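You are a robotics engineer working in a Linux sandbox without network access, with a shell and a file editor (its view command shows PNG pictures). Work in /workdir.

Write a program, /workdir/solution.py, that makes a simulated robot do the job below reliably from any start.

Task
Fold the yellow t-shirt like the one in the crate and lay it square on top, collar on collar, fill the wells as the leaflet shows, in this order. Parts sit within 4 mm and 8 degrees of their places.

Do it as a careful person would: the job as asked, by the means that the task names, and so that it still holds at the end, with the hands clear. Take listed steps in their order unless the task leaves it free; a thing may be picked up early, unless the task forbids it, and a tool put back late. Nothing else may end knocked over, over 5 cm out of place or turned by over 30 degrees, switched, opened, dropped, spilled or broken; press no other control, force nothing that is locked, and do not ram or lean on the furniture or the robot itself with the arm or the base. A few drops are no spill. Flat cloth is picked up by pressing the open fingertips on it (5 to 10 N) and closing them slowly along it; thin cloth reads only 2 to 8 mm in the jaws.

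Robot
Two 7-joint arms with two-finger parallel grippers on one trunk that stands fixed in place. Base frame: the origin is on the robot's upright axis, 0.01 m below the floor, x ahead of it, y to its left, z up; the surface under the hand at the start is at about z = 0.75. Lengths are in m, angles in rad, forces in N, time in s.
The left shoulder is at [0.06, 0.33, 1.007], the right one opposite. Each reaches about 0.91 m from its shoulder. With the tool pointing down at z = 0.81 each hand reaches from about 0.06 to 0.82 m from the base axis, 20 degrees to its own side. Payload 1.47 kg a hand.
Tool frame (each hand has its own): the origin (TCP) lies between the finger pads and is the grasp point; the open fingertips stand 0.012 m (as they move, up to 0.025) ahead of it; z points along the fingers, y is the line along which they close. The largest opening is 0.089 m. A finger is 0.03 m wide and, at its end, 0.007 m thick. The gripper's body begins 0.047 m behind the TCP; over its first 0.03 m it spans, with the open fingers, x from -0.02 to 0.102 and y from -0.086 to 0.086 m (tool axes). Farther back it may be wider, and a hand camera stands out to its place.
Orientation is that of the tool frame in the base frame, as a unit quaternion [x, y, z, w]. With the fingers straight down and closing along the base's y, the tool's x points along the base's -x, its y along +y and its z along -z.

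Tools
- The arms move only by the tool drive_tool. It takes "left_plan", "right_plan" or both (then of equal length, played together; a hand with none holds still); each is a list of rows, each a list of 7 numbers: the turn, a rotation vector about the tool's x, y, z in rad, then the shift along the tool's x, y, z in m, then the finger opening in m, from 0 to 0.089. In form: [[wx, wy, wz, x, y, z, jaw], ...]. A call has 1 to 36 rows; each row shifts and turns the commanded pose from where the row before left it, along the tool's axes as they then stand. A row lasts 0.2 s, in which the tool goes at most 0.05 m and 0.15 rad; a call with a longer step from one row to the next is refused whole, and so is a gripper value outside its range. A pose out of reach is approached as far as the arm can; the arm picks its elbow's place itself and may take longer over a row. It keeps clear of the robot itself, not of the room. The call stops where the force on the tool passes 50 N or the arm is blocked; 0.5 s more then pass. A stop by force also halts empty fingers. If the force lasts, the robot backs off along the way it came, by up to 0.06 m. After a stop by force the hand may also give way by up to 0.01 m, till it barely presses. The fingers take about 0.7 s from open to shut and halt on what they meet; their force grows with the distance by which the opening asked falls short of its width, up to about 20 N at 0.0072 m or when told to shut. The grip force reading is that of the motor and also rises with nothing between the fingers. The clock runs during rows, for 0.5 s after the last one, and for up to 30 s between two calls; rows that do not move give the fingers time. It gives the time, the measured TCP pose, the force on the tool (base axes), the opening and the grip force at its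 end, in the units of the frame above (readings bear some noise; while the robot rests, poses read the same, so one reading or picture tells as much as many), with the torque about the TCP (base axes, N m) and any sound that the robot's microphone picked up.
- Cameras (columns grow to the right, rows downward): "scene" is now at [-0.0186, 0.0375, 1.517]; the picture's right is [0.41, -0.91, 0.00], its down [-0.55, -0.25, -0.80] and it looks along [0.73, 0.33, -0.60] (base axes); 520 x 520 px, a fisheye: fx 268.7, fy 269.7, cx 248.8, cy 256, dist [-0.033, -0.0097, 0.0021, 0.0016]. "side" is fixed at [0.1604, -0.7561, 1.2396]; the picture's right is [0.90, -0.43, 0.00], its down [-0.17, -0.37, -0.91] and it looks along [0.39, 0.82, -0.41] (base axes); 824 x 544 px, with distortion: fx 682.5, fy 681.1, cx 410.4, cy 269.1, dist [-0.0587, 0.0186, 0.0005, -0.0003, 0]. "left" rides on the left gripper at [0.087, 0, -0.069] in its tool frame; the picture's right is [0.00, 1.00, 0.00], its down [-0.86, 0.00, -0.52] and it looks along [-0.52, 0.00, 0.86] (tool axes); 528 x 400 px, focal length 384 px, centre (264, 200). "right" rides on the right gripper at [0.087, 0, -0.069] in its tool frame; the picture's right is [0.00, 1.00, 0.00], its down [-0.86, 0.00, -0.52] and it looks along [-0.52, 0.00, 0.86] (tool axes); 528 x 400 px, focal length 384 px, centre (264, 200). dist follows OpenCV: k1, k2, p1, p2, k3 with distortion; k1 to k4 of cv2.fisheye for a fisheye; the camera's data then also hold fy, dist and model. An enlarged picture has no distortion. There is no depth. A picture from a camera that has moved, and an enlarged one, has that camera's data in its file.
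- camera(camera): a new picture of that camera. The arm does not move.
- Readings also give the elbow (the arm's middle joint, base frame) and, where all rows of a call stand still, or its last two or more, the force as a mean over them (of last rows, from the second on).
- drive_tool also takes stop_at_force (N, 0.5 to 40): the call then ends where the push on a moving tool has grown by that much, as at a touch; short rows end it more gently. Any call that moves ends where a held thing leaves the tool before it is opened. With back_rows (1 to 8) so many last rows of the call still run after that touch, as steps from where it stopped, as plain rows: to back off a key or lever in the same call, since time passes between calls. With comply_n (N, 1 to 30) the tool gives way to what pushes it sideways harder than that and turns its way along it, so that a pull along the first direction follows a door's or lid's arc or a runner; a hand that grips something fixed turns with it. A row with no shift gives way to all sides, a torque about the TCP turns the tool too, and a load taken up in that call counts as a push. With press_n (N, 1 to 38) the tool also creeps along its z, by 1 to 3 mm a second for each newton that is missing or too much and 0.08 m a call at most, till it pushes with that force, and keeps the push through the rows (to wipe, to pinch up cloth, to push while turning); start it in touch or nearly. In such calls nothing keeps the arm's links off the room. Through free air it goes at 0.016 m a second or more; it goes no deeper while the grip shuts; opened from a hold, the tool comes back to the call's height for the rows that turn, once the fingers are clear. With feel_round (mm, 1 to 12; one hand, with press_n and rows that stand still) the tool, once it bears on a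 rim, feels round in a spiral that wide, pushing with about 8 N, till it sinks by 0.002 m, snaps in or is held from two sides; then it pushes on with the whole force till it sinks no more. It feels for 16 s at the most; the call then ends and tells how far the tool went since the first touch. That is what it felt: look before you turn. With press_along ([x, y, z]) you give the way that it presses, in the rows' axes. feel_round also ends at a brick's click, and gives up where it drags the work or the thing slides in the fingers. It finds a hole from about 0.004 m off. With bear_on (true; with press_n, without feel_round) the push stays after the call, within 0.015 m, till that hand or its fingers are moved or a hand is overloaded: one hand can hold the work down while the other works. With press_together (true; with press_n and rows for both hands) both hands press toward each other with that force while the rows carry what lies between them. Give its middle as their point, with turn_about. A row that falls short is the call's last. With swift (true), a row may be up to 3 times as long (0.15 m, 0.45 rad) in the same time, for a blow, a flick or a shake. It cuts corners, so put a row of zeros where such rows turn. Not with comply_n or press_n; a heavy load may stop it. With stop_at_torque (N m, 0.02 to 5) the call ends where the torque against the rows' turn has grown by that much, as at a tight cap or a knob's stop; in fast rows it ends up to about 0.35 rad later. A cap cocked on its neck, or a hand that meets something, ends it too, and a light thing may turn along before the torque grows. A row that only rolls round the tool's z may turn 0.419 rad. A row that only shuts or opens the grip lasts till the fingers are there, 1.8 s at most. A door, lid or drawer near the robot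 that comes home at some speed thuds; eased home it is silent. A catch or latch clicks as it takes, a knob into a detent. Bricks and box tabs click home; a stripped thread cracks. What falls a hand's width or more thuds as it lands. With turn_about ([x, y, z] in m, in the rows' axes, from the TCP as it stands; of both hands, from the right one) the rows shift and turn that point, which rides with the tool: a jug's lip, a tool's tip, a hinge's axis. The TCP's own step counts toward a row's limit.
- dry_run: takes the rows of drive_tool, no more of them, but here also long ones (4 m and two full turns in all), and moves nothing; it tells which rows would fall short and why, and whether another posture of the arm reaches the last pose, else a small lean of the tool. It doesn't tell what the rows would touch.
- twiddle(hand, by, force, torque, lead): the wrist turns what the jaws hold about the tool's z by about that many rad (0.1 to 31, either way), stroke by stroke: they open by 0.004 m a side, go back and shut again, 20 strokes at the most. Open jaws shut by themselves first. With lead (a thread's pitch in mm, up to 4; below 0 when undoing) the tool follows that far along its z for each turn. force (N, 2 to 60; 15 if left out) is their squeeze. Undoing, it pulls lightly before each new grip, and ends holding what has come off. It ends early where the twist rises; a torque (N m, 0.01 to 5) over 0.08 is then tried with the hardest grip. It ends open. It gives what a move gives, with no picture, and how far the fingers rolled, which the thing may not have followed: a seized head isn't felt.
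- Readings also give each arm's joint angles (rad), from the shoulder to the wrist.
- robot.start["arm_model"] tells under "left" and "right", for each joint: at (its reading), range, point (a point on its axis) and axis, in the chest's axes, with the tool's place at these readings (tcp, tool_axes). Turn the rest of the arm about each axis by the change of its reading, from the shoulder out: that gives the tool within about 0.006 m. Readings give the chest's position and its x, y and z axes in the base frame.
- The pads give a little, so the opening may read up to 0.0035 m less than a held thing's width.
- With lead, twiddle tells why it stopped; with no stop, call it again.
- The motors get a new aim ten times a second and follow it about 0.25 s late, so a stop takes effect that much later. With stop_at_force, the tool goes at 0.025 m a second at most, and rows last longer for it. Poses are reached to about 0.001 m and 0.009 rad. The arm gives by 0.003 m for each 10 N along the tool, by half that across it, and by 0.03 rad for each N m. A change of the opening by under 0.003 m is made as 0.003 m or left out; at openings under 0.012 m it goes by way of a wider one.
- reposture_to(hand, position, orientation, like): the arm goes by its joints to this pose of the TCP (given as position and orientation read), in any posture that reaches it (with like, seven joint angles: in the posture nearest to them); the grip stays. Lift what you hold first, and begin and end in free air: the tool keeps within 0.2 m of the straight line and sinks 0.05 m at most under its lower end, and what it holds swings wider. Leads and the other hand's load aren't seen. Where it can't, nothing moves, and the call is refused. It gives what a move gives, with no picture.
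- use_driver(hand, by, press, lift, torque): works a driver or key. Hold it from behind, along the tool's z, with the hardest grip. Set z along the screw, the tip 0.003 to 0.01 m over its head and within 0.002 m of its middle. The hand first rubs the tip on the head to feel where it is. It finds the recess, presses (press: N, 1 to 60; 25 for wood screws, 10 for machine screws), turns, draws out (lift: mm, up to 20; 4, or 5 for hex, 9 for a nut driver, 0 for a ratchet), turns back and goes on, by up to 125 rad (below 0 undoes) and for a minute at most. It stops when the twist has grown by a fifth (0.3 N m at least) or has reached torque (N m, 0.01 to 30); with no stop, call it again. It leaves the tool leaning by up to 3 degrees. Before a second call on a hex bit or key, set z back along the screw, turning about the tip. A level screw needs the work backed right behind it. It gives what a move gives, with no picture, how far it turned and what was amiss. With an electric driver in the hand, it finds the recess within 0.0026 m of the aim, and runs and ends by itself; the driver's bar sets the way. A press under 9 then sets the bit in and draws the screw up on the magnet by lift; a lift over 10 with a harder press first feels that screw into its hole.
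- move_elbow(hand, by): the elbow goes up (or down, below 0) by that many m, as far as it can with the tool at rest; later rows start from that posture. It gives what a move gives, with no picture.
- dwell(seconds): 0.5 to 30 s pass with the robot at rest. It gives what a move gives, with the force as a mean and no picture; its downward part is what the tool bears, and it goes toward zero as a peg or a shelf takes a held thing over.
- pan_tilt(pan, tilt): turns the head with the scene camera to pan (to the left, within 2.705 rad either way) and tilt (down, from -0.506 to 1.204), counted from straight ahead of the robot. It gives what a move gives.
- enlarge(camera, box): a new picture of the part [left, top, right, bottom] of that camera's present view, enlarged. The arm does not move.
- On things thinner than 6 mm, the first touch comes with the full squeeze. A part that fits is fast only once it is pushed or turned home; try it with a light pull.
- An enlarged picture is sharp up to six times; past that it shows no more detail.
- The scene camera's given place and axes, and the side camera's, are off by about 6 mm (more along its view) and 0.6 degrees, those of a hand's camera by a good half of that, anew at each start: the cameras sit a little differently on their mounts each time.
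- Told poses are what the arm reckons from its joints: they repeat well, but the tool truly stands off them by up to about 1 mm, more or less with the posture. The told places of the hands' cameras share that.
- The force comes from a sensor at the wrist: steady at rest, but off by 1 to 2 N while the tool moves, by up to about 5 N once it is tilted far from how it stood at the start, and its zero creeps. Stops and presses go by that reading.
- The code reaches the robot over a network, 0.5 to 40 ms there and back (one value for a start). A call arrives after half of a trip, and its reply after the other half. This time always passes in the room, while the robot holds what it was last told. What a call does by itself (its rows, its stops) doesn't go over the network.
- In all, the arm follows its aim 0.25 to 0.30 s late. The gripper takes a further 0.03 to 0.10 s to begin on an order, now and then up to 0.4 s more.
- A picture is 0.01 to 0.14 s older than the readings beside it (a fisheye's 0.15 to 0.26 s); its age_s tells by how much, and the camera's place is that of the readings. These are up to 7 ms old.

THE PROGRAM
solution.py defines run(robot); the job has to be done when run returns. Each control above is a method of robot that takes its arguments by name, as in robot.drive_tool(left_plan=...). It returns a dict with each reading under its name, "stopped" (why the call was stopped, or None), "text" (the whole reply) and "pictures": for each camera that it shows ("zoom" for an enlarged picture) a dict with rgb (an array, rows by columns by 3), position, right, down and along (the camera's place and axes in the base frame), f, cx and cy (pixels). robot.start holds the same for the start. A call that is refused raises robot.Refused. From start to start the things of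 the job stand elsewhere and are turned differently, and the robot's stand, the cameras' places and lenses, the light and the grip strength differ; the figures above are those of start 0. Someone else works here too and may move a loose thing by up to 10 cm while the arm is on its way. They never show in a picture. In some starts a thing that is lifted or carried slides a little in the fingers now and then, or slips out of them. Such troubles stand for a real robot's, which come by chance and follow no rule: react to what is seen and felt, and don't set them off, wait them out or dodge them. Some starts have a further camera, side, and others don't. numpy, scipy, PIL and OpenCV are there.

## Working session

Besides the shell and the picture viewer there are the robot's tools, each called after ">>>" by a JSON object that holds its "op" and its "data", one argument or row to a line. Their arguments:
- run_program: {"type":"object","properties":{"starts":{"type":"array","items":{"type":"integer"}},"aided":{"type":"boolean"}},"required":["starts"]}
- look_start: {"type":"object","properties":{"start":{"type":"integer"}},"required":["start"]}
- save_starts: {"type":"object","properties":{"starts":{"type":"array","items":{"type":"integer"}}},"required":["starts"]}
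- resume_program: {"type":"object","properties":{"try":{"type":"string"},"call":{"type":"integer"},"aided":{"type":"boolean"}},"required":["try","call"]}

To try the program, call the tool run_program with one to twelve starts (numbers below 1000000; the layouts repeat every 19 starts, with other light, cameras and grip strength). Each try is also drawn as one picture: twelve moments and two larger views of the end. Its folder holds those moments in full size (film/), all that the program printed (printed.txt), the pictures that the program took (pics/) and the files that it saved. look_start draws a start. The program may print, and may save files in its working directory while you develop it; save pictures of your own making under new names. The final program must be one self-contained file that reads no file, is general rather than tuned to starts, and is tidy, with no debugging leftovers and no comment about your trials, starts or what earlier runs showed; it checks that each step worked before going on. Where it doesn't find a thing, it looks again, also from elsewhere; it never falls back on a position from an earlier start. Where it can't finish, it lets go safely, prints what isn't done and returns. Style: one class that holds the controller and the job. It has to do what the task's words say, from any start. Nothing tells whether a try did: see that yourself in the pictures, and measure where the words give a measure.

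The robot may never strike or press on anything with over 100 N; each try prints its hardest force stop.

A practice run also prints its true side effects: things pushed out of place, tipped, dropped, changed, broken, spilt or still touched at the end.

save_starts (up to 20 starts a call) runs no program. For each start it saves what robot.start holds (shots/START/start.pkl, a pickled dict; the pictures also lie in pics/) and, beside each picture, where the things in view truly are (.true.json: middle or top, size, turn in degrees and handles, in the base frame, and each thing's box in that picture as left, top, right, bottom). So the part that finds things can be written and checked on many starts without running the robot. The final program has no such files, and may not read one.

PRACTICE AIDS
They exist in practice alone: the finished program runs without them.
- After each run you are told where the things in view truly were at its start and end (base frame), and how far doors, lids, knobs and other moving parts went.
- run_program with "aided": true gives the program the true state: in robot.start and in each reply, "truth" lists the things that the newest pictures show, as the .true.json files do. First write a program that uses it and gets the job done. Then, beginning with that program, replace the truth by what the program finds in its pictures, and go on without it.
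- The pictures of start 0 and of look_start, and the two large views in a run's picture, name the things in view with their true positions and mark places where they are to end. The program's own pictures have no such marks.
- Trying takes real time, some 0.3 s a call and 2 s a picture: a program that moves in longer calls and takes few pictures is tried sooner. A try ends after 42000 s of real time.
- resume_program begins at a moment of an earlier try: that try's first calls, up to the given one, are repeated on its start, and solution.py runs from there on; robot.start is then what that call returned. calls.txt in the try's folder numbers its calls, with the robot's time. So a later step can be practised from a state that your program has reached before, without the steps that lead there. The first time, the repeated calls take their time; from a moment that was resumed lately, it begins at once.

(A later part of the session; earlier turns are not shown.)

```bash
cd /workdir && sed -n 1080,1400p solution.py
```

```text
        return over, berries

    def find_hem(self, limit):
        """The frame of the strip's hem, as the hands see it beyond a depth while they hold the shoulders over it."""
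        self.shots = [self.picture(h) for h in HANDS]
        mask = 0
        for shot in self.shots:
            yellow = colours(cv2.GaussianBlur(shot['rgb'], (0, 0), 1.5))['yellow'].astype(np.uint8)
            fingers = (np.array([[-0.1, 0.08], [0.1, 1.0]]) * shot['f'] + shot['centre']).astype(int)
            mask = mask | self.sample(shot, cv2.rectangle(yellow, *fingers.tolist(), 0, -1), at(self.bench, 0.012))
        mask &= (self.bench[..., 0] > limit) & (beyond(self.crate, CRATE[2:], self.bench) > 0.012)
        pieces = [piece for piece in blobs(cv2.morphologyEx(mask, cv2.MORPH_OPEN, disc(4))) if piece.sum() * CELL ** 2 > 0.0005]
        if not pieces:
            raise RuntimeError('the hem does not show')
        cloth = self.bench[np.any(pieces, 0)]
        ys = cloth[:, 1].mean() + np.linspace(-0.05, 0.05, 11)
        slope = np.polyfit(ys, [np.max(cloth[:, 0] * (abs(cloth[:, 1] - y) < 0.005)) for y in ys], 1)[0]
        frame = at(cloth.mean(0), np.clip(-0.7 * slope, -0.25, 0.25))
        x, y = inward(frame, cloth).T
        end = np.percentile(x, 98)
        return at(outward(frame, [end, np.percentile(y[x > end - 0.05], [1, 99]).mean()]), frame[2])

    def outside(self, points):
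        """How far points lie outside the shirt as it was last mapped; below 0 inside it."""
        out, inside = (cv2.distanceTransform(m.astype(np.uint8), cv2.DIST_L2, 5) for m in (~self.cloth, self.cloth))
        index = ((points - self.bench[0, 0]) / CELL).astype(np.float32)
        return CELL * cv2.remap(out - inside, index[None, :, ::-1], None, cv2.INTER_LINEAR, borderMode=cv2.BORDER_REPLICATE)[0]

    def fit_shirt(self):
        """The frame of the spread shirt, and how far its body and its top are from lying flat."""
        half = np.concatenate([np.linspace(a, b, int(norm(b - a) / 0.01), endpoint=False) for a, b in zip(SHIRT, SHIRT[1:])])
        edge = np.concatenate([half, half * [1, -1]])
        body = edge[:, 0] > -0.24
        cloth = self.bench[self.cloth]

        def fit(turn):
            x, y = inward(np.array([0, 0, turn]), cloth).T
            hem = np.percentile(x, 99)
            start = at(outward(np.array([0, 0, turn]), [hem, y[x > hem - 0.2].mean()]), turn)
            frame = least_squares(lambda v: self.outside(outward(start + v - 1, edge[body])), np.ones(3),
                                  loss='soft_l1', f_scale=0.003, diff_step=0.003).x - 1 + start
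            off = abs(self.outside(outward(frame, edge)))
            return frame, np.percentile(off[body], 95), np.percentile(off[~body], 90)

        return min(map(fit, (0.0, -0.3, -0.6)), key=lambda result: result[1])

    @staticmethod
    def corner(cloth, tip, inset=0.008):
        """Where and with what heading of the tool to pinch a corner of the cloth."""
        out = unit(tip - cloth[norm(cloth - tip) < 0.05].mean(0))
        return tip - inset * out, wrap(heading(out) + np.pi / 2, np.pi)

    def inland(self, point):
        """The direction that leads from a point of the shirt's edge into it."""
        cloth = self.bench[self.cloth]
        return unit(cloth[np.argsort(norm(cloth - point))[:600]].mean(0) - point)

    def cuffs(self, cloth):
        """Where and how to pinch the cuffs of a shirt that was spread by two tips, or None. They are those two if the hem
        lies broad across the far side. If one tip lies there, well off the middle, the shirt was held by a diagonal."""
        left, right = (cloth[np.argmax(cloth @ [-0.3, side])] for side in (1, -1))
        x, y = inward(at((left + right) / 2, heading(left - right) - np.pi / 2), cloth).T
        far = x > x.max() - 0.05
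        if norm(left - right) < 0.45 or x.max() < 0.11:
            return None
        if np.ptp(y[far]) < 0.28:
            side = np.sign(y[far].mean())
            tip = np.argmax(x + 0.25 * side * y)
            if abs(y[tip]) < 0.05 or (side < 0 and self.distance('right', cloth[tip]) > 1.02):
                return None
            left, right = (cloth[tip], right) if side > 0 else (left, cloth[tip])
        return dict(left=self.corner(cloth, left), right=self.corner(cloth, right))

    @staticmethod
    def loose_end(cloth):
        """Where and how to pinch the end that sticks farthest out of a heap."""
        out = cloth - cloth.mean(0)
        tip = cloth[np.argmax(norm(out) + 0.3 * out[:, 1])]
        lobe = norm(cloth - tip) < 0.06
        way = ray(heading(out[lobe & (norm(out) > norm(out[lobe]).max() - 0.024)].mean(0)) - 0.06)
        return cloth.mean(0) + way * ((out[lobe] @ way).max() - 0.013), wrap(heading(way) + np.pi / 2, np.pi)

    def fan_tips(self, cloth):
        """Where and how to pinch the apex of the fanned shirt and the end of its nearest long lobe."""
        apex = cloth[cloth[:, 1].argmax()]
        away, angle = norm(cloth - apex), np.arctan2(cloth[:, 0] - apex[0], apex[1] - cloth[:, 1])
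        angles = np.arange(-1.2, 1.2, 0.01)
        reach = np.array([away[abs(angle - a) < 0.01].max(initial=0) for a in angles])
        long = np.minimum(np.where(reach == maximum_filter1d(reach, 9), 0.45, 0.495), away.max() - 0.035)
        cuff = cloth[np.argmax(away * (angle < angles[np.argmax(reach > long)] + 0.07))]
        return dict(left=self.corner(cloth, apex), right=self.corner(cloth, cuff))

    @staticmethod
    def box(cloth):
        """Frame and size of the smallest rectangle round the cloth that lies roughly along the bench's axes."""
        boxes = []
        for turn in np.arange(-0.5, 0.5, 0.01):
            low, high = np.percentile(inward(np.array([0, 0, turn]), cloth), [0.5, 99.5], axis=0)
            boxes.append((np.prod(high - low), turn, outward(np.array([0, 0, turn]), (low + high) / 2), high - low))
        _, turn, middle, size = min(boxes)
        return at(middle, turn), size

    # ------------------------------------------------------------------ handling the shirt

    def level_way(self, h, places, z, yaw, jaw, lean=0.0, most=1.1):
        """Heading and lean, near those asked, that put both fingertips evenly on each of the places."""
        options = sorted((abs(turn) + 1.5 * abs(other - lean), yaw + turn, other)
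                         for turn in np.arange(-1, 1.01, 0.1) for other in np.arange(-0.4, most + 0.01, 0.05))
        for reach, (_, yaw, lean) in product((WRIST_REACH, WRIST_REACH + 0.007), options):
            ways = [self.tips_at(xy, z, tool(yaw, lean), jaw) for xy in places]
            if all(self.stretch(h, *way[:2]) < reach and self.clearance(way, self.obstacles('shirt')) > -0.003 for way in ways):
                return yaw, lean
        raise RuntimeError('the shirt is out of reach')

    def touch(self, ways, force):
        """Set fingertips down near way points, one hand after the other. Gives the way points that press with force."""
        self.travel({h: (p + UP * 0.04, R, jaw) for h, (p, R, jaw) in ways.items()}, 0.12, 0.05)
        pressed = {}
        for h, (p, R, jaw) in ways.items():
            idle = self.load(h)
            self.go(h, (p - UP * 0.02, R, jaw), step=0.004, stop_at_force=3)
            pressed[h] = self.pose(h)[0] - UP * np.clip(force - self.load(h) + idle, -8, force) * 0.0003, R, jaw
        return pressed

    def bear_down(self, h, way, *onward, **options):
        """Press the fingertips on the cloth at a way point, and keep pressing through the further ones."""
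        start = self.touch({h: way}, 7)[h]
        self.go(h, start, start, start, *((at(p[:2], start[0][2]), R, jaw) for p, R, jaw in onward), step=0.015, rest=1,
                press_n=6, press_along=way[1].inv().apply(-UP).tolist(), **options)

    def pinch(self, grips, jaw=0.05, cant=0.0, z=0.0, most=1.1):
        """Pinch up cloth at {hand: (place, heading of the tool)}. Gives the headings used."""
        poses = {h: self.level_way(h, [xy], z, yaw, jaw, cant, most) for h, (xy, yaw) in grips.items()}

        def way(h, deeper):
            xy, (yaw, lean) = grips[h][0], poses[h]
            return self.tips_at(xy + deeper * self.inland(xy) + np.clip(0.04 * lean, -0.009, 0.009) * ray(yaw), z, tool(yaw, lean), jaw)

        for force, deeper in ((5, 0.0), (7, 0.012), (9, 0.024)):
            ways = self.touch({h: way(h, deeper) for h in grips if h not in self.holding}, force)
            self.move({h: [(p, R, jaw), (p - R.apply(UP) * (self.tip(0) - self.tip(jaw)), R, 0.0)] for h, (p, R, _) in ways.items()})
            self.holding |= {h for h in ways if self.width(h) > 0.0013}
            if self.holding >= set(grips):
                return {h: poses[h][0] for h in grips}
        raise RuntimeError('the fingers have missed the cloth')

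    def lead(self, ways, **options):
        """Move with cloth in the fingers, and check that it is still there."""
        self.move(ways, **options)
        if min(map(self.width, ways)) < 0.0004:
            raise RuntimeError('the cloth has slipped from the fingers')

    def let_go(self, *hands, jaw=0.03):
        self.holding -= set(hands)
        self.move({h: [self.shifted(h, UP * z, jaw) for z in (0.002, 0.004, 0.09)] for h in hands})

    def abreast(self, span, yaws, *stops):
        """Way points for both hands, span apart, at stops (frame of their middle, height, least lean)."""
        def way(h, frame, z, lean):
            xy = outward(np.array(frame), [0, SIDE[h] * span / 2])
            for yaw in np.linspace(frame[2] + yaws[h], self.bearing(h, xy), 16)[:8]:
                turned = self.over(h, xy, z, yaw, 0.0, lean)
                if self.clearance(turned, self.obstacles('shirt')) > 0.004:
                    break
            return turned

        return {h: [way(h, *stop) for stop in stops] for h in HANDS}

    def fan_out(self, place, yaw, twist):
        """Lift the shirt by a tip till it hangs free, turn it, and lay it out toward the left.
        Gives the points that it then covers."""
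        yaw = self.pinch(dict(left=(place, yaw)), 0.06)['left']
        y, turned = self.line, 0.2 + twist
        self.lead(dict(left=[self.over('left', xy, z, yaw + share * (turned - yaw)) for xy, z, share in (
            (place, 0.1, 0), ((place + [0.14, y]) / 2, 0.45, 0.3), ((0.08, y + 0.04), 0.58, 0.65), ((0.238, y - 0.21), 0.58, 1))]), rest=4)
        self.lead(dict(left=[self.over('left', xy, z, turned) for xy, z in (
            ((0.226, y + 0.03), 0.29), ((0.214, y + 0.27), 0.04), ((0.21, y + 0.35), 0.012))]), step=0.1)
        self.let_go('left')
        return self.observe((0.22, self.line + 0.08))

    def within_reach(self, grips):
        """Where a tip is too far for the right hand, slide it nearer. Gives the grips on the tips as they then lie."""
        tips = {h: grips[h][0] for h in HANDS}
        excess = self.distance('right', tips['right']) - 0.81
        if excess < 0.06:
            return grips
        outs = {h: -self.inland(tips[h]) for h in HANDS}
        shift, place = -excess * ray(self.bearing('right', tips['right'])), tips['right'] - 0.055 * outs['right']
        self.slide_cloth(place, place + shift)
        cloth = self.observe((0.2, self.line))
        tips['right'] = tips['right'] + shift
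        return {h: self.corner(cloth, cloth[np.argmax(cloth @ outs[h] - 0.5 * norm(cloth - tips[h]))]) for h in HANDS}

    def hang_up(self, grips):
        """Lift the shirt by two tips and stretch it between the hands. Gives their distance."""
        yaws, square = self.pinch(grips), dict(left=0.0, right=0.0)
        (left, _), (right, _) = (grips[h] for h in HANDS)
        frame, aloft = at((left + right) / 2, heading(left - right) - np.pi / 2), ((0.2, self.line, 0), 0.43, 0)
        ways = self.abreast(min(0.44, norm(left - right)), {h: yaws[h] - frame[2] for h in HANDS}, (frame, 0.1, 0))
        self.lead({h: ways[h] + high for h, high in self.abreast(min(0.43, norm(left - right)), square, aloft).items()})
        self.lead(self.abreast(0.53, square, aloft), stop_at_force=3)
        span = norm(self.fingertips('left') - self.fingertips('right')) - 0.015
        return span

    def spread(self, grips, by_cuffs=True):
        """Hang the shirt up and lay it out toward the robot: as far as the bench's edge if it hangs by its cuffs,
        else just far enough to show its corners. Where the right hand cannot reach far, it is laid askew."""
        span, y, skew = self.hang_up(self.within_reach(grips)), self.line, 0.0
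        x = self.depth('right', y - span / 2 - 0.08, 0.89)
        y -= np.clip(2 * (self.distance('right', (0.35, y - span / 2)) - 0.85), 0, 0.08 if x > 0.31 else 0.05)
        if not by_cuffs or span < 0.45:
            x = min(0.3, x - 0.03)
            stops = (0, 0.33, 0), (x - 0.07, 0.38 - x, 0.3), (x - 0.07, 0.015, 0.3)
        else:
            if x < 0.31:
                skew = -np.arcsin(min(0.6, (0.37 - x) / (span / 2)))
            x = x - 0.02 - np.sin(skew) * span / 2 if skew else 0.385
            stops = (0.01, 0.36, 0), (0.19, 0.18, 0.4), (0.32, 0.05, 0.4), (0.355, 0.012, 0.3)
            if not self.print_shows(np.array([0.2, self.line, 0.38])):
                stops = stops[0], (0.19, 0.2, 0.4), (0.335, 0.115, 0.3), (0.235, 0.01, 0.3), (0.355, 0.008, 0.3)
        ways = self.abreast(span, dict(left=0.0, right=0.0), *((at(outward(np.array([x, y, skew]), [-back, 0]), skew), z, lean)
                                                               for back, z, lean in ((0, 0.4, 0), *stops)))
        self.lead({h: way[:1] for h, way in ways.items()}, rest=3, slack=0.04)
        self.lead({h: way[1:] for h, way in ways.items()})
        self.let_go(*HANDS)

    def brush_open(self, frame):
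        """Hold the shirt down with one hand and brush its turned-back top over the bench's edge with the other."""
        bearing = self.bearing('right', (0.25, frame[1] - 0.09))
        pin = outward(frame, [0.25 - frame[0], -0.09 if bearing > 0.35 else -0.14])
        pin -= max(0.0, self.distance('right', pin) - 0.865) * ray(bearing)
        self.bear_down('right', self.over('right', pin, 0.0, bearing, 0.024, 0.8), bear_on=True)
        self.holding.add('right')
        for x, y in ((0.168, 0), (0.118, 0.11), (0.108, -0.08)):
            start = outward(frame, [x - frame[0], y])
            start[0] -= max(0.0, 0.13 - inward(at(pin, bearing), start)[1]) / np.sin(bearing)
            if start[0] < 0.02:
                continue
            end = np.array([-0.025, start[1] + 0.3 * y])
            ways = [self.over('left', xy, z, np.pi / 2, 0.016) for xy, z in ((start, 0.05), (start, 0.008), (end, 0.008))]
            self.travel(dict(left=ways[0]), 0.07)
            self.go('left', *ways[1:], step=0.025, slack=0.05)
        self.turn_back(frame, pin)
        self.holding.clear()
        self.go('right', self.shifted('right', UP * 0.1))

    def turn_back(self, frame, pin):
        """Where the shirt has been dragged round the hand that holds it down, slide it back onto the bench."""
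        def angle(cloth):
            return heading(cloth[np.argmax(cloth @ [1, 1])] - pin)

        before, goal = angle(self.bench[self.cloth]), outward(frame, [-0.12, 0.115])
        for _ in range(2):
            turn = angle(self.observe((0.26, frame[1] + 0.14), 0.5)) - before
            if turn < 0.07:
                break
            self.slide_cloth(outward(at(pin, turn), goal - pin), goal, -turn)

    def slide_cloth(self, place, goal, turn=0.0):
        """Press open fingertips on the shirt and slide it over the bench."""
        h = self.handier(place, goal)
        yaw, lean = self.level_way(h, [place, goal], 0.0, 0.0, 0.085)
        self.bear_down(h, *(self.tips_at(xy, 0.0, tool(yaw + share * turn, lean), 0.085) for xy, share in ((place, -0.5), (goal, 0.5))))
        self.go(h, self.shifted(h, UP * 0.15))

    def handier(self, *places):
        """The left hand, unless the places are far for it and less so for the right one."""
        return min(HANDS, key=lambda h: max(0.8, *(self.distance(h, xy) for xy in places)))

    def fold_depth(self, y, side):
        """The greatest depth at which a hand can fold in a side of the shirt whose middle lies at y."""
        return max(min(self.depth(h, y + side * 0.165, 0.87), self.depth(h, y + side * 0.044, 0.885)) for h in HANDS)

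    def shunt(self, frame):
        """Turn the shirt straighter by pulling it at the end that has room, so that the rest trails."""
        if frame[0] < 0.385:
            place = outward(frame, [-0.07, 0.12 * np.sign(frame[2])])
            self.slide_cloth(place, place + min(0.15, 0.38 - place[0]) * ray(0.7 * frame[2]), -0.6 * frame[2])
        else:
            self.slide_cloth(outward(frame, [-0.28, 0]), np.array([0.078, frame[1]]), -frame[2])

    def open_top(self):
        """Where the shirt's body lies flat, turn it straight, open its top and draw it onto the bench
        as far as leaves its hem in reach. Gives what fit_shirt gives."""
        (frame, body, top), shunted, drawn = self.fit_shirt(), False, False
        for _ in range(7):
            y = np.clip(frame[1], self.line - 0.02, max(self.line, frame[1] - 0.05))
            goal = np.array([np.clip(min(self.fold_depth(y, side) for side in (1, -1)) + 0.05, 0.415, HEM), y])
            if body > 0.02 + 0.02 * (shunted or drawn):
                break
            shunted = not drawn and (abs(frame[2]) > 0.2 or (shunted and frame[0] >= 0.385))
            if shunted:
                self.shunt(frame)
            elif frame[0] - 0.1 * abs(frame[2]) > goal[0] - 0.025:
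                break
            else:
                if frame[0] < 0.39 and not drawn:
                    self.brush_open(frame)
                hold = np.array([-max(0.09, self.distance(self.nearer(goal), goal) - 0.84), np.clip(0.35 * frame[2], -0.1, 0.1)])
                self.slide_cloth(outward(frame, hold), goal + hold, -frame[2])
                drawn = True
            self.observe((0.24, y))
            frame, body, top = self.fit_shirt()
        return frame, body, top

    def unfold(self):
        """Bring the shirt to lie flat on its face, with its collar toward the robot. Gives its frame.
        It is spread by its cuffs where they show, and else fanned out from a tip and spread by the fan's ends."""
        self.observe((0.22, self.line + 0.12))
        fans, spreads = cycle(((LEFT, 0.0), (FAR + 0.4 * LEFT, 0.0), (LEFT, -np.pi), (-LEFT, 0.0))), 0
        for _ in range(16):
            frame, body, top = self.open_top()
            cloth, face_up = self.bench[self.cloth], body < 0.02 and self.face_up()
            if body < 0.015 and top < 0.03 and not face_up:
                return frame
            cuffs = None if face_up or spreads == 2 else self.cuffs(cloth)
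            spreads = spreads + 1 if cuffs else 0
            if cuffs:
                self.spread(cuffs)
            elif self.heaped:
                self.heaped = False
```

```bash
cd /workdir && sed -n 1400,1700p solution.py; ls runs/060_start3012; cat runs/060_start3015/printed.txt
```

```text
                self.heaped = False
                cloth = self.fan_out(*self.loose_end(cloth), -np.pi)
                self.spread(self.fan_tips(cloth), by_cuffs=not self.face_up())
            else:
                toward, twist = (-LEFT, 0.0) if face_up else next(fans)
                for _ in range(5):
                    cloth = self.fan_out(*self.corner(cloth, cloth[np.argmax(cloth @ toward)]), twist)
                    apex, toward, twist = cloth[np.argmax(cloth @ LEFT)], -LEFT, 0.0
                    if face_up or norm(cloth - apex).max() > 0.49:
                        break
                end = cloth[np.argmax(norm(cloth - apex) - 0.5 * np.maximum(norm(cloth - self.shoulder('right')[:2]), 0.92))]
                self.spread(dict(left=self.corner(cloth, apex), right=self.corner(cloth, end, 0.0)), by_cuffs=False)
            self.observe((0.2, self.line))
        raise RuntimeError('the shirt does not come to lie flat')

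    def fold_over(self, start, end, stroke):
        """Pinch the cloth's edge, lay it over in an arc and stroke it down."""
        h = self.handier(start, end)
        yaw, lean = self.level_way(h, [start, end], 0.0, wrap(heading(end - start) + np.pi / 2, np.pi), 0.05, 0.35 * (start[0] > 0.38))
        self.pinch({h: (start, yaw)}, cant=lean)
        R, top = self.pose(h)[1], 0.42 * norm(end - start)
        self.lead({h: [self.tips_at(start + share * (end - start), 0.013 + rise * top, R, 0.0)
                       for share, rise in ((0.04, 0.25), (0.18, 0.65), (0.5, 1), (0.82, 0.5), (1, 0))]})
        if stroke:
            self.holding.clear()
            on = end + 0.035 * unit(end - start)
            self.go(h, *(self.tips_at(xy, z, R, 0.024) for xy, z in ((end, 0.012), (end, 0.011), (on, 0.011), (on, 0.08))), step=0.03)
        else:
            self.let_go(h)

    def next_fold(self, frame, shirt, side, count):
        """Start and end of the next fold, after so many, of one side of the shirt, whose points are given with that side
        toward +y, and whether it is the sleeve's. None once the side is straight."""
        reach = self.fold_depth(frame[1], side) - outward(frame, [0, side * 0.165])[0]
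        (x, edge), hem, first = shirt[np.argmax(shirt @ [0.05, 1])], shirt[np.argmax(shirt @ [1, 1]), 0], count == 0
        sleeve = not first and x < -0.25 and edge > 0.16
        if sleeve:
            x, end = shirt[np.argmax(shirt @ [-0.3, 1]), 0] + 0.035, (-0.304, -0.035 + 0.006 * side)
        elif edge + 0.05 * x > (0.092 if count == 2 else 0.105):
            x = min(hem - 0.025, reach, hem if first else x)
            end = min(x - (hem + 0.005) * (x > hem - 0.06) - 0.015 * first, reach - 0.015), np.interp(edge, (0.12, 0.15), (0.065, 0.044))
        else:
            return None
        return np.array([(x, shirt[abs(shirt[:, 0] - x) < 0.006, 1].max() - 0.008), end]), sleeve

    def fold_sides(self, frame):
        """Fold in the hem's corner, the sleeve and whatever else lies too far out, on one side and then on the other.
        The opposite edge tells how far the shirt's middle line has crept meanwhile."""
        def flank(side):
            x, y = inward(frame, self.bench[self.cloth]).T
            return side * np.array([np.max(side * y * (abs(x - row) < 0.01)) for row in rows])

        rows, creep = np.linspace(-0.24, -0.04, 5), np.zeros(5)
        for side in (1, -1):
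            opposite = flank(-side) - creep
            for n in range(5):
                x, y = inward(frame, self.bench[self.cloth]).T
                fold = self.next_fold(frame, np.stack([x, side * (y - np.interp(x, rows, creep))], 1), side, n)
                if fold is None:
                    break
                (x, y), sleeve = fold[0].T, fold[1]
                self.fold_over(*outward(frame, np.stack([x, side * y + np.interp(x, rows, creep)], 1)), sleeve)
                self.observe((0.24, frame[1]))
                creep = np.clip(flank(-side) - opposite, -0.035, 0.035)
        if frame[0] < HEM - 0.024:
            y = self.box(self.bench[self.cloth])[0][1]
            goal = np.array([min(HEM - 0.1, max(self.depth(h, y, 0.86) for h in HANDS)), y])
            self.slide_cloth(goal - (HEM - frame[0]) * FAR, goal)
            self.observe((0.24, y))
        length, width = self.box(self.bench[self.cloth])[1]
        if length < 0.42 or not 0.16 < width < 0.25:
            raise RuntimeError('the sides have not folded straight')

    def near_corners(self, inset, depth):
        """The frame between the near corners of the cloth, so far from its sides and its end, and their distance."""
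        cloth = self.bench[self.cloth]
        frame, size = self.box(cloth)
        x, y = inward(frame, cloth).T
        across = y[abs(x + size[0] / 2 - 0.05) < 0.01]
        span = max(np.ptp(across) - 2 * inset, 0.135)
        left, right = (outward(frame, [x[abs(y - across.mean() - side * (span / 2 - 0.01)) < 0.005].min() + depth,
                                       across.mean() + side * span / 2]) for side in (1, -1))
        return at((left + right) / 2, heading(left - right) - np.pi / 2), span

    def pinch_abreast(self, frame, span, jaw):
        """Pinch with both hands side by side, neither wrist leaning toward the other."""
        self.pinch({h: (outward(frame, [0, SIDE[h] * span / 2]), frame[2] + OUTWARD[h]) for h in HANDS}, jaw, most=0.0)

    def draw_depth(self, y):
        """How far toward the robot the hands can draw the shirt along a line across the bench."""
        x = self.shoulder('left')[0]
        return max(-0.14, x + 0.65 * (self.depth('left', y + 0.075, 0.27) - x))

    def shift_strip(self, y):
        """Slide the folded strip sideways by turns at its two ends, till it lies near a line across the bench."""
        for _ in range(8):
            cloth = self.bench[self.cloth]
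            ends = [cloth[abs(cloth[:, 0] - x) < 0.02].mean(0) for x in np.percentile(cloth[:, 0], [22, 78])]
            place = max(ends, key=lambda end: abs(end[1] - y))
            if abs(place[1] - y) < 0.022:
                break
            shift = np.clip(0.9 * (y - place[1]), -0.08, 0.08)
            self.slide_cloth(place, place + shift * LEFT, shift / 0.29 * np.sign(place[0] - cloth[:, 0].mean()))
            self.observe((0.24, place[1]))

    def fold_in_half(self):
        """Take the strip by both shoulders, draw it back until its hem is in reach, and lay the shoulders on the hem.
        What the hands lack in room to draw back, they make up by lifting."""
        y = self.box(self.bench[self.cloth])[0][1]
        if abs(y - self.fold_line) > 0.05:
            self.shift_strip(self.fold_line)
        y = y if 0 < y - self.fold_line < 0.05 and self.distance('right', (0.27, y - 0.075)) < 0.83 else self.fold_line
        grip, span = self.near_corners(0.018, 0.014)
        back = self.draw_depth(y)
        lack = max(0.0, back + 0.426 - self.depth('right', y - 0.075, 0.885))
        self.pinch_abreast(grip, span, 0.06)
        arc = (0, 0.04 + 1.3 * lack), (0.035 - 0.1 * lack, 0.077 + 0.8 * lack), (0.13 - 0.4 * lack, 0.11 + 0.3 * lack), (0.31 - lack, 0.11)
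        self.lead(self.abreast(span, OUTWARD, (grip, 0.02 + 0.3 * grip[0], 0), *(((back + on, y, 0), z, 0) for on, z in arc)), rest=1)
        hem = self.find_hem(back + 0.33 - lack)
        gathered = np.clip(6 * sum(map(self.width, HANDS)) - 0.04, 0.0, 0.04)
        stops = [(at(outward(hem, [x - gathered, 0]), hem[2]), z, 0) for x, z in ((-0.025, 0.06), (0, 0.02))]
        self.lead(self.abreast(span, OUTWARD, *stops), step=0.04, slack=0.04)
        self.let_go(*HANDS)
        if hem[0] < 0.25:
            self.slide_cloth(outward(hem, [-0.07, 0]), np.array([0.195, y + 0.02]), -hem[2])
        self.find_packet()

    def lay_aside(self, h):
        """Lift the held shirt clear of everything and put it down in a heap on the free part of the bench."""
        ys = self.line + np.array(dict(left=(0.05, 0.28), right=(-0.1, -0.1))[h])
        stops = (self.fingertips(h)[:2], 0.5), ((0.2, ys[0]), 0.55), ((0.2, ys[1]), 0.05)
        self.go(h, *(self.over(h, xy, z, self.yaw(h)) for xy, z in stops), slack=np.inf)

    def fetch_shirt(self):
        """Take the shirt away from the crate, whether it lies in it or beside it."""
        if self.cloth is None:
            self.cloth = beyond(self.pile(), PILE[2:], self.bench) < 0
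            self.pinch(dict(left=(outward(self.pile(), [-0.06, 0.06]), 0.0)), 0.06, z=PILE_TOP + 0.005)
        else:
            self.pinch(dict(left=self.loose_end(self.observe((0.22, self.line)))), 0.06)
        self.lay_aside('left')
        self.let_go('left')
        self.observe((0.22, self.line + 0.12))

    def lay_on_pile(self):
        """Take the folded shirt by the corners of its fold and lay it on the one in the crate, collar first."""
        frame = self.find_packet()
        grip, span = self.near_corners(0.035, 0.017)
        self.pinch_abreast(grip, span, 0.07)
        self.folded = False
        pile, hang = at(outward(self.pile(), [0.004, 0.005]), self.crate[2]), PILE[2] - 0.041

        def stop(base, x, z):
            return at(outward(base, [PILE[2] / 2 + x, 0]), base[2]), z, 0.0

        high = hang + RIM + 0.03
        self.lead(self.abreast(span, OUTWARD, stop(frame, -hang, 0.04), stop(frame, -0.5 * hang, high),
                               *(stop(pile, x, high) for x in (-0.03, -0.01, -0.005, -0.005)),
                               *(stop(pile, -0.009 - back * hang, PILE_TOP + 0.012 + rise * hang)
                                 for back, rise in ((-0.02, 1), (0.2, 0.82), (0.6, 0.5), (0.95, 0.12), (1, 0)))), step=0.07)
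        self.holding.clear()
        self.move({h: [self.tips_at(self.fingertips(h)[:2] - back * ray(pile[2]), PILE_TOP + z, self.pose(h)[1], 0.045)
                       for back, z in ((0.006, 0.015), (0.012, 0.018), (0.014, 0.024), (0.02, 0.05), (0.02, 0.1))] for h in HANDS}, 0.03)
        self.cloth = None

    def check_pile(self):
        """Check that the shirt keeps to the pile's edges, with its print in the middle."""
        over, berries = self.inspect_pile()
        if over.max() > 0.025 or over.sum(0).max() > 0.03 or len(berries) < BERRIES / 3 or abs(np.median(berries[:, 1])) > 0.035:
            raise RuntimeError('the shirt does not lie square on the other')

    # ------------------------------------------------------------------ the job

    def withdraw(self):
        """Put down whatever is still held, open the hands and take them out of the way."""
        laden = [h for h in HANDS if h in self.holding and self.width(h) > self.jaw[h] + 0.0006][:1]
        for h in sorted(set(HANDS) - self.parked - set(laden), key=lambda h: -self.pose(h)[0][2]):
            self.release(h, 0.014)
            self.park(h)
        for h in laden:
            tips = self.fingertips(h)
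            if self.jaw[h] == 0 and (tips[2] > 0.03 or tips[0] < 0):
                self.lay_aside(h)
            self.holding.discard(h)
            self.go(h, self.shifted(h, -UP * max(0.0, self.fingertips(h)[2] - 0.02)), stop_at_force=3, slack=np.inf)
            self.release(h, 0.014)
            self.park(h)

    def persist(self, step, *arguments, tries=4):
        """Do a step; where it goes wrong, withdraw, look at everything anew and try it again."""
        for attempt in range(tries):
            try:
                if attempt:
                    mishaps = [self.pose(h)[0][:2] for h in set(HANDS) - self.parked]
                    self.withdraw()
                    if self.line is not None:
                        self.locate_crate()
                        self.take_stock(mishaps)
                return step(*arguments)
            except (RuntimeError, self.robot.Refused) as trouble:
                if attempt == tries - 1:
                    raise
                print('Trying again:', trouble)

    def plan_bench(self):
        """Choose where to spread and halve the shirt, and where to have the crate meanwhile, for both hands to reach.
        The berths are the crate's frames along its track: to be filled, as found, out of the way, and to take the shirt."""
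        def slid(x, y):
            return at(outward(self.crate, [x, y]), self.crate[2])

        def cost(plan):
            x, y, line = plan
            short = [self.distance(h, outward(slid(x, y), [0.122, PILE[1] + SIDE[h] * 0.075])) - 0.89 for h in HANDS]
            short += [self.distance('right', (self.draw_depth(line) + 0.41, line - 0.075)) - 0.845, 5 * (wall + y + 0.169 - line)]
            return 20 * np.maximum(short, 0).sum() + 0.1 * (y != aside) + 0.3 * (y + abs(line - self.line)) + 0.2 * (x < 0) - 2 * x

        wall, shifts = self.crate[1] + CRATE[3] / 2, np.arange(0, -0.255, -0.01)
        far = np.array([self.distance('right', (0.25, wall + shift + 0.22)) for shift in shifts])
        aside = 0.0 if far[0] < 0.89 else shifts[np.argmin(abs(far - 0.84))]
        self.line = np.clip(self.shoulder('left')[1] - 0.13, wall + aside + 0.31, wall + aside + (0.31 if aside else 0.4))
        x, y, self.fold_line = min(product(np.arange(0, -0.21, -0.04), aside + np.arange(0, 0.27, 0.02),
                                           self.line + np.arange(-0.14, 0.11, 0.02)), key=cost)
        last = self.well('soap carton')
        nearer = -0.03 * (self.distance(self.nearer(last), last) > 0.81)
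        self.berths = dict(fill=slid(nearer, 0), home=slid(0, 0), aside=slid(0, aside), bend=slid(0, y), load=slid(x, y))

    def make_room(self):
        """Move aside the parts that are in the way, and the crate if need be."""
        self.observe((0.22, self.berths['home'][1] + 0.6))
        if not self.parts:
            self.take_stock()
        for name in sorted(self.parts, key=lambda name: self.parts[name][1]):
            if self.intrusion(name, self.parts[name][:2]) > 0:
                self.move_part(name, self.free_spot(name, self.parts[name][:2]))
        self.slide_crate(self.berths['aside'])

    def pack_shirt(self):
        if not self.folded:
            if norm(self.crate[:2] - self.berths['aside'][:2]) > 0.025 or self.cloth is None:
                self.fetch_shirt()
                self.bring_crate(self.berths['aside'])
            self.fold_sides(self.unfold())
            self.fold_in_half()
        self.bring_crate(self.berths['load'])
        self.lay_on_pile()
        self.check_pile()
        self.done.append('shirt')

    def bring_crate(self, berth):
        """Slide the crate to a berth, going along the bench only at the depth at which it was found."""
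        self.locate_crate()
        home = self.berths['home']
        ys = [inward(home, frame[:2])[1] for frame in (self.crate, berth)]
        for y in ys if abs(ys[0] - ys[1]) > 0.02 else ():
            self.persist(self.slide_crate, at(outward(home, [0, y]), home[2]))
        self.persist(self.slide_crate, berth)

    def return_crate(self):
        if self.berths and norm(self.crate[:2] - self.berths['home'][:2]) > 0.038:
            self.bring_crate(self.berths['fill'])

    def fill_wells(self):
        for name in PARTS:
            if name not in self.done:
                self.move_part(name)
                self.done.append(name)
                self.parts[name] = self.well(name)
                if not self.sits(name):
                    raise RuntimeError('the %s does not sit in its well' % name)

    def work(self):
        self.persist(self.survey, tries=3)
        self.plan_bench()
        self.persist(self.make_room, tries=8)
        self.persist(self.pack_shirt, tries=4)
        self.bring_crate(self.berths['fill'])
        self.persist(self.fill_wells, tries=14)

    def run(self):
        for step in self.work, self.withdraw, self.return_crate, self.withdraw:
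            try:
                step()
            except (RuntimeError, self.robot.Refused) as trouble:
                print('Stopped:', trouble)
        missing = [name for name in ('shirt', *PARTS) if name not in self.done]
        print('Not packed: ' + ', '.join(missing) if missing else 'The crate is packed.')


def run(robot):
    Packer(robot).run()
calls.txt
film
film.png
pics
printed.txt
solution.py
Trying again: the fingers do not get round the honey jar
Trying again: stopped in row 6 (right hand): the held thing left the tool; the commanded pose is now the measured one
The crate is packed.
```

>>> {"op": "run_program", "data": {
  "starts": [3024,3025,3026,3027,3028,3029,3030,3031,3032,3033,3034,3035]
}}

```text
start 3024: the program ran to its end; ended at 916 s after 604 calls; force stops 0; side effects: none; picture: runs/061_start3024/film.png
truly, at the start (base frame, m): yellow t-shirt middle [0.744, 0.413, 0.76], its own corners (two of the hem, then the upper outer ends) [[0.687, 0.395, 0.739], [0.718, 0.439, 0.735], [0.75, 0.378, 0.735], [0.757, 0.558, 0.741]], the middle of its top edge [0.787, 0.447, 0.735], 20% lying open; coffee tin middle [0.545, -0.289, 0.781], turned 40.0 degrees; honey jar middle [0.542, 0.006, 0.766], turned -80.0 degrees; nut tin middle [0.617, -0.496, 0.762], turned 163.0 degrees; soap carton middle [0.553, -0.129, 0.769], turned -69.0 degrees; folded yellow t-shirt middle [0.76, -0.182, 0.752], turned -91.0 degrees
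truly, at the end (base frame, m): yellow t-shirt middle [0.715, -0.177, 0.775], its own corners (two of the hem, then the upper outer ends) [[0.849, -0.09, 0.769], [0.764, -0.2, 0.77], [0.696, -0.2, 0.768], [0.741, -0.213, 0.778]], the middle of its top edge [0.83, -0.169, 0.769], 28% lying open; coffee tin middle [0.627, -0.358, 0.789], turned 23.0 degrees; honey jar middle [0.7, -0.357, 0.774], turned -124.0 degrees; nut tin middle [0.772, -0.357, 0.77], turned 178.0 degrees; soap carton middle [0.845, -0.357, 0.777], turned 180.0 degrees
The crate is packed.

start 3025: the program ran to its end; ended at 880 s after 574 calls; force stops 0; side effects: none; picture: runs/061_start3025/film.png
truly, at the start (base frame, m): yellow t-shirt middle [0.689, 0.244, 0.763], its own corners (two of the hem, then the upper outer ends) [[0.63, 0.237, 0.743], [0.668, 0.275, 0.739], [0.689, 0.209, 0.738], [0.73, 0.384, 0.744]], the middle of its top edge [0.738, 0.269, 0.739], 20% lying open; coffee tin middle [0.577, -0.666, 0.785], turned 71.0 degrees; honey jar middle [0.611, -0.15, 0.77], turned -12.0 degrees; nut tin middle [0.503, -0.453, 0.765], turned 77.0 degrees; soap carton middle [0.522, -0.182, 0.772], turned 1.0 degrees; folded yellow t-shirt middle [0.733, -0.34, 0.755], turned -96.0 degrees; gift crate middle [0.731, -0.389, 0.755], turned -95.0 degrees
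truly, at the end (base frame, m): yellow t-shirt middle [0.715, -0.332, 0.777], its own corners (two of the hem, then the upper outer ends) [[0.828, -0.342, 0.782], [0.79, -0.367, 0.777], [0.731, -0.304, 0.77], [0.739, -0.361, 0.777]], the middle of its top edge [0.82, -0.339, 0.784], 29% lying open; coffee tin middle [0.614, -0.508, 0.793], turned 86.0 degrees; honey jar middle [0.686, -0.514, 0.778], turned -99.0 degrees; nut tin middle [0.758, -0.521, 0.773], turned 32.0 degrees; soap carton middle [0.831, -0.527, 0.78], turned -5.0 degrees
The crate is packed.

start 3026: the program ran to its end; ended at 875 s after 601 calls; force stops 0; side effects: none; picture: runs/061_start3026/film.png
truly, at the start (base frame, m): yellow t-shirt middle [0.538, 0.395, 0.775], its own corners (two of the hem, then the upper outer ends) [[0.483, 0.374, 0.755], [0.511, 0.419, 0.751], [0.547, 0.361, 0.75], [0.542, 0.541, 0.756]], the middle of its top edge [0.58, 0.431, 0.751], 21% lying open; coffee tin middle [0.506, -0.328, 0.797], turned 65.0 degrees; honey jar middle [0.484, -0.128, 0.782], turned -164.0 degrees; nut tin middle [0.595, -0.529, 0.777], turned 84.0 degrees; soap carton middle [0.477, -0.244, 0.784], turned -68.0 degrees; folded yellow t-shirt middle [0.708, -0.233, 0.767], turned -88.0 degrees; gift crate middle [0.713, -0.282, 0.767], turned -87.0 degrees
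truly, at the end (base frame, m): yellow t-shirt middle [0.695, -0.222, 0.789], its own corners (two of the hem, then the upper outer ends) [[0.808, -0.166, 0.796], [0.744, -0.239, 0.785], [0.724, -0.16, 0.787], [0.754, -0.238, 0.79]], the middle of its top edge [0.817, -0.22, 0.784], 28% lying open; coffee tin middle [0.613, -0.414, 0.805], turned 51.0 degrees; honey jar middle [0.686, -0.41, 0.79], turned 153.0 degrees; nut tin middle [0.758, -0.406, 0.785], turned 94.0 degrees; soap carton middle [0.831, -0.402, 0.792], turned 3.0 degrees
Trying again: the nut tin is not in the fingers
The crate is packed.

start 3027: the program ran to its end; ended at 992 s after 650 calls; force stops 0; side effects: none; picture: runs/061_start3027/film.png
truly, at the start (base frame, m): yellow t-shirt middle [0.707, 0.258, 0.759], its own corners (two of the hem, then the upper outer ends) [[0.65, 0.239, 0.738], [0.679, 0.284, 0.734], [0.714, 0.224, 0.734], [0.714, 0.404, 0.74]], the middle of its top edge [0.749, 0.294, 0.734], 20% lying open; coffee tin middle [0.548, -0.483, 0.78], turned -23.0 degrees; honey jar middle [0.667, -0.151, 0.765], turned -42.0 degrees; nut tin middle [0.555, -0.688, 0.761], turned 153.0 degrees; soap carton middle [0.566, -0.401, 0.768], turned -131.0 degrees
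truly, at the end (base frame, m): yellow t-shirt middle [0.729, -0.381, 0.773], its own corners (two of the hem, then the upper outer ends) [[0.824, -0.375, 0.771], [0.792, -0.434, 0.775], [0.778, -0.341, 0.77], [0.759, -0.422, 0.783]], the middle of its top edge [0.852, -0.373, 0.767], 28% lying open; coffee tin middle [0.632, -0.568, 0.788], turned -24.0 degrees; honey jar middle [0.703, -0.569, 0.773], turned -57.0 degrees; nut tin middle [0.776, -0.571, 0.769], turned 168.0 degrees; soap carton middle [0.848, -0.573, 0.776], turned 179.0 degrees
Trying again: the honey jar is not in the fingers
The crate is packed.

start 3028: the program ran to its end; ended at 1684 s after 1113 calls; force stops 0; side effects: none; picture: runs/061_start3028/film.png
truly, at the start (base frame, m): yellow t-shirt middle [0.672, 0.414, 0.776], its own corners (two of the hem, then the upper outer ends) [[0.614, 0.402, 0.755], [0.648, 0.443, 0.751], [0.676, 0.38, 0.751], [0.697, 0.558, 0.757]], the middle of its top edge [0.718, 0.445, 0.751], 20% lying open; coffee tin middle [0.489, -0.328, 0.797], turned -93.0 degrees; honey jar middle [0.54, 0.057, 0.782], turned 136.0 degrees; nut tin middle [0.514, -0.475, 0.778], turned -77.0 degrees; soap carton middle [0.506, -0.25, 0.785], turned 104.0 degrees; gift crate middle [0.719, -0.21, 0.768], turned -88.0 degrees; folded yellow t-shirt middle [0.714, -0.161, 0.768], turned -88.0 degrees
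truly, at the end (base frame, m): yellow t-shirt middle [0.704, -0.158, 0.79], its own corners (two of the hem, then the upper outer ends) [[0.806, -0.124, 0.784], [0.804, -0.2, 0.79], [0.731, -0.099, 0.788], [0.727, -0.204, 0.789]], the middle of its top edge [0.823, -0.152, 0.79], 27% lying open; coffee tin middle [0.617, -0.344, 0.805], turned -107.0 degrees; honey jar middle [0.689, -0.342, 0.79], turned 126.0 degrees; nut tin middle [0.76, -0.339, 0.786], turned -62.0 degrees; soap carton middle [0.833, -0.337, 0.793], turned -177.0 degrees
Trying again: the halves do not lie on each other
Trying again: stopped in row 4 (right hand): the held thing left the tool; the commanded pose is now the measured one
The crate is packed.

start 3029: the program ran to its end; ended at 820 s after 525 calls; force stops 0; side effects: none; picture: runs/061_start3029/film.png
truly, at the start (base frame, m): yellow t-shirt middle [0.677, 0.433, 0.763], its own corners (two of the hem, then the upper outer ends) [[0.619, 0.421, 0.742], [0.654, 0.462, 0.738], [0.68, 0.398, 0.737], [0.706, 0.576, 0.743]], the middle of its top edge [0.724, 0.462, 0.738], 20% lying open; coffee tin middle [0.507, -0.034, 0.784], turned 165.0 degrees; honey jar middle [0.474, -0.312, 0.769], turned 176.0 degrees; nut tin middle [0.489, -0.451, 0.764], turned 61.0 degrees; soap carton middle [0.504, -0.11, 0.771], turned -134.0 degrees
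truly, at the end (base frame, m): yellow t-shirt middle [0.697, -0.15, 0.777], its own corners (two of the hem, then the upper outer ends) [[0.799, -0.131, 0.774], [0.782, -0.188, 0.773], [0.739, -0.118, 0.777], [0.702, -0.186, 0.781]], the middle of its top edge [0.805, -0.132, 0.776], 27% lying open; coffee tin middle [0.595, -0.33, 0.792], turned 136.0 degrees; honey jar middle [0.666, -0.332, 0.777], turned 146.0 degrees; nut tin middle [0.739, -0.333, 0.772], turned 77.0 degrees; soap carton middle [0.812, -0.335, 0.779], turned 178.0 degrees
The crate is packed.

start 3030: the program ran to its end; ended at 894 s after 605 calls; force stops 0; side effects: none; picture: runs/061_start3030/film.png
truly, at the start (base frame, m): yellow t-shirt middle [0.637, 0.626, 0.766], its own corners (two of the hem, then the upper outer ends) [[0.583, 0.601, 0.745], [0.608, 0.649, 0.742], [0.648, 0.593, 0.741], [0.632, 0.772, 0.747]], the middle of its top edge [0.676, 0.665, 0.742], 21% lying open; coffee tin middle [0.424, -0.133, 0.787], turned 98.0 degrees; honey jar middle [0.449, 0.153, 0.772], turned 46.0 degrees; nut tin middle [0.531, -0.368, 0.768], turned -81.0 degrees; soap carton middle [0.481, 0.053, 0.775], turned 53.0 degrees; gift crate middle [0.679, -0.071, 0.758], turned -93.0 degrees; folded yellow t-shirt middle [0.679, -0.022, 0.758], turned -93.0 degrees
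truly, at the end (base frame, m): yellow t-shirt middle [0.667, -0.019, 0.781], its own corners (two of the hem, then the upper outer ends) [[0.787, 0.003, 0.779], [0.731, -0.073, 0.777], [0.726, 0.024, 0.779], [0.686, -0.048, 0.784]], the middle of its top edge [0.787, -0.02, 0.775], 28% lying open; coffee tin middle [0.561, -0.197, 0.795], turned 82.0 degrees; honey jar middle [0.633, -0.202, 0.78], turned 2.0 degrees; nut tin middle [0.705, -0.206, 0.776], turned -67.0 degrees; soap carton middle [0.778, -0.211, 0.783], turned -3.0 degrees
Trying again: the honey jar is not in the fingers
The crate is packed.

start 3031: the program ran to its end; ended at 908 s after 611 calls; force stops 0; side effects: none; picture: runs/061_start3031/film.png
truly, at the start (base frame, m): yellow t-shirt middle [0.598, 0.34, 0.761], its own corners (two of the hem, then the upper outer ends) [[0.54, 0.328, 0.74], [0.575, 0.369, 0.737], [0.601, 0.306, 0.736], [0.625, 0.484, 0.742]], the middle of its top edge [0.645, 0.37, 0.737], 20% lying open; coffee tin middle [0.541, 0.022, 0.782], turned 136.0 degrees; honey jar middle [0.464, -0.098, 0.767], turned 161.0 degrees; nut tin middle [0.53, -0.49, 0.763], turned -131.0 degrees; soap carton middle [0.524, -0.183, 0.77], turned 22.0 degrees
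truly, at the end (base frame, m): yellow t-shirt middle [0.71, -0.175, 0.776], its own corners (two of the hem, then the upper outer ends) [[0.794, -0.172, 0.773], [0.798, -0.215, 0.777], [0.75, -0.108, 0.775], [0.734, -0.209, 0.774]], the middle of its top edge [0.83, -0.164, 0.767], 27% lying open; coffee tin middle [0.626, -0.36, 0.79], turned 106.0 degrees; honey jar middle [0.696, -0.357, 0.775], turned 131.0 degrees; nut tin middle [0.768, -0.354, 0.771], turned -116.0 degrees; soap carton middle [0.842, -0.349, 0.778], turned 3.0 degrees
The crate is packed.

start 3032: the program ran to its end; ended at 1696 s after 1089 calls; force stops 0; side effects: none; picture: runs/061_start3032/film.png
truly, at the start (base frame, m): yellow t-shirt middle [0.705, 0.412, 0.775], its own corners (two of the hem, then the upper outer ends) [[0.645, 0.411, 0.754], [0.687, 0.445, 0.75], [0.702, 0.378, 0.75], [0.758, 0.549, 0.756]], the middle of its top edge [0.757, 0.433, 0.75], 20% lying open; coffee tin middle [0.44, -0.295, 0.796], turned 148.0 degrees; honey jar middle [0.51, 0.01, 0.781], turned 116.0 degrees; nut tin middle [0.447, -0.385, 0.777], turned 163.0 degrees; soap carton middle [0.498, -0.098, 0.784], turned 44.0 degrees; gift crate middle [0.703, -0.234, 0.767], turned -94.0 degrees; folded yellow t-shirt middle [0.703, -0.184, 0.767], turned -94.0 degrees
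truly, at the end (base frame, m): yellow t-shirt middle [0.694, -0.182, 0.789], its own corners (two of the hem, then the upper outer ends) [[0.794, -0.178, 0.787], [0.793, -0.229, 0.788], [0.742, -0.136, 0.786], [0.706, -0.215, 0.786]], the middle of its top edge [0.802, -0.179, 0.788], 28% lying open; coffee tin middle [0.587, -0.357, 0.804], turned 134.0 degrees; honey jar middle [0.66, -0.361, 0.789], turned 50.0 degrees; nut tin middle [0.731, -0.365, 0.785], turned 163.0 degrees; soap carton middle [0.805, -0.369, 0.792], turned -3.0 degrees
Trying again: the shirt does not lie square on the other
Trying again: stopped in row 5 (right hand): the held thing left the tool; the commanded pose is now the measured one
The crate is packed.

start 3033: the program ran to its end; ended at 822 s after 544 calls; force stops 0; side effects: none; picture: runs/061_start3033/film.png
truly, at the start (base frame, m): yellow t-shirt middle [0.618, 0.437, 0.77], its own corners (two of the hem, then the upper outer ends) [[0.559, 0.428, 0.749], [0.597, 0.467, 0.745], [0.619, 0.402, 0.745], [0.654, 0.578, 0.751]], the middle of its top edge [0.667, 0.463, 0.745], 20% lying open; coffee tin middle [0.539, -0.23, 0.791], turned -155.0 degrees; honey jar middle [0.549, -0.112, 0.776], turned 104.0 degrees; nut tin middle [0.532, -0.397, 0.772], turned -76.0 degrees; soap carton middle [0.554, -0.036, 0.779], turned 80.0 degrees
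truly, at the end (base frame, m): yellow t-shirt middle [0.729, -0.103, 0.784], its own corners (two of the hem, then the upper outer ends) [[0.831, -0.081, 0.779], [0.792, -0.142, 0.782], [0.775, -0.051, 0.782], [0.758, -0.135, 0.782]], the middle of its top edge [0.849, -0.098, 0.78], 28% lying open; coffee tin middle [0.64, -0.288, 0.799], turned -170.0 degrees; honey jar middle [0.712, -0.287, 0.784], turned 74.0 degrees; nut tin middle [0.785, -0.287, 0.78], turned -76.0 degrees; soap carton middle [0.858, -0.286, 0.787], turned 0.0 degrees
The crate is packed.

start 3034: the program ran to its end; ended at 863 s after 575 calls; force stops 0; side effects: none; picture: runs/061_start3034/film.png
truly, at the start (base frame, m): yellow t-shirt middle [0.67, 0.317, 0.766], its own corners (two of the hem, then the upper outer ends) [[0.611, 0.313, 0.745], [0.65, 0.349, 0.741], [0.669, 0.282, 0.74], [0.715, 0.456, 0.746]], the middle of its top edge [0.72, 0.341, 0.741], 21% lying open; coffee tin middle [0.466, -0.247, 0.787], turned -179.0 degrees; honey jar middle [0.444, -0.131, 0.772], turned -75.0 degrees; nut tin middle [0.41, -0.386, 0.767], turned -109.0 degrees; soap carton middle [0.461, -0.025, 0.774], turned 100.0 degrees; folded yellow t-shirt middle [0.664, -0.228, 0.758], turned -96.0 degrees; gift crate middle [0.663, -0.278, 0.757], turned -95.0 degrees
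truly, at the end (base frame, m): yellow t-shirt middle [0.649, -0.229, 0.782], its own corners (two of the hem, then the upper outer ends) [[0.748, -0.233, 0.783], [0.726, -0.257, 0.777], [0.669, -0.219, 0.773], [0.646, -0.265, 0.779]], the middle of its top edge [0.76, -0.233, 0.782], 24% lying open; coffee tin middle [0.543, -0.398, 0.795], turned 166.0 degrees; honey jar middle [0.616, -0.405, 0.78], turned -114.0 degrees; nut tin middle [0.688, -0.411, 0.775], turned -64.0 degrees; soap carton middle [0.76, -0.418, 0.782], turned -5.0 degrees
Trying again: the honey jar is not in the fingers
The crate is packed.

start 3035: the program ran to its end; ended at 750 s after 506 calls; force stops 0; side effects: none; picture: runs/061_start3035/film.png
truly, at the start (base frame, m): yellow t-shirt middle [0.624, 0.377, 0.771], its own corners (two of the hem, then the upper outer ends) [[0.581, 0.337, 0.75], [0.589, 0.39, 0.746], [0.645, 0.349, 0.745], [0.572, 0.514, 0.752]], the middle of its top edge [0.648, 0.427, 0.746], 20% lying open; coffee tin middle [0.472, -0.267, 0.792], turned 8.0 degrees; honey jar middle [0.559, 0.149, 0.777], turned 93.0 degrees; nut tin middle [0.564, -0.444, 0.772], turned 86.0 degrees; soap carton middle [0.476, -0.149, 0.779], turned 85.0 degrees; folded yellow t-shirt middle [0.709, -0.148, 0.763], turned -93.0 degrees; gift crate middle [0.71, -0.198, 0.762], turned -92.0 degrees
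truly, at the end (base frame, m): yellow t-shirt middle [0.704, -0.146, 0.785], its own corners (two of the hem, then the upper outer ends) [[0.824, -0.1, 0.785], [0.815, -0.212, 0.786], [0.737, -0.101, 0.778], [0.725, -0.187, 0.783]], the middle of its top edge [0.817, -0.153, 0.788], 28% lying open; coffee tin middle [0.598, -0.323, 0.8], turned -7.0 degrees; honey jar middle [0.67, -0.326, 0.785], turned 48.0 degrees; nut tin middle [0.741, -0.329, 0.78], turned 100.0 degrees; soap carton middle [0.815, -0.332, 0.787], turned -2.0 degrees
The crate is packed.
```

```bash
cd /workdir && cmp solution.py tmp/clean060.py && echo same && python dev/fin.py '061_*' 4
```

```text
same
```

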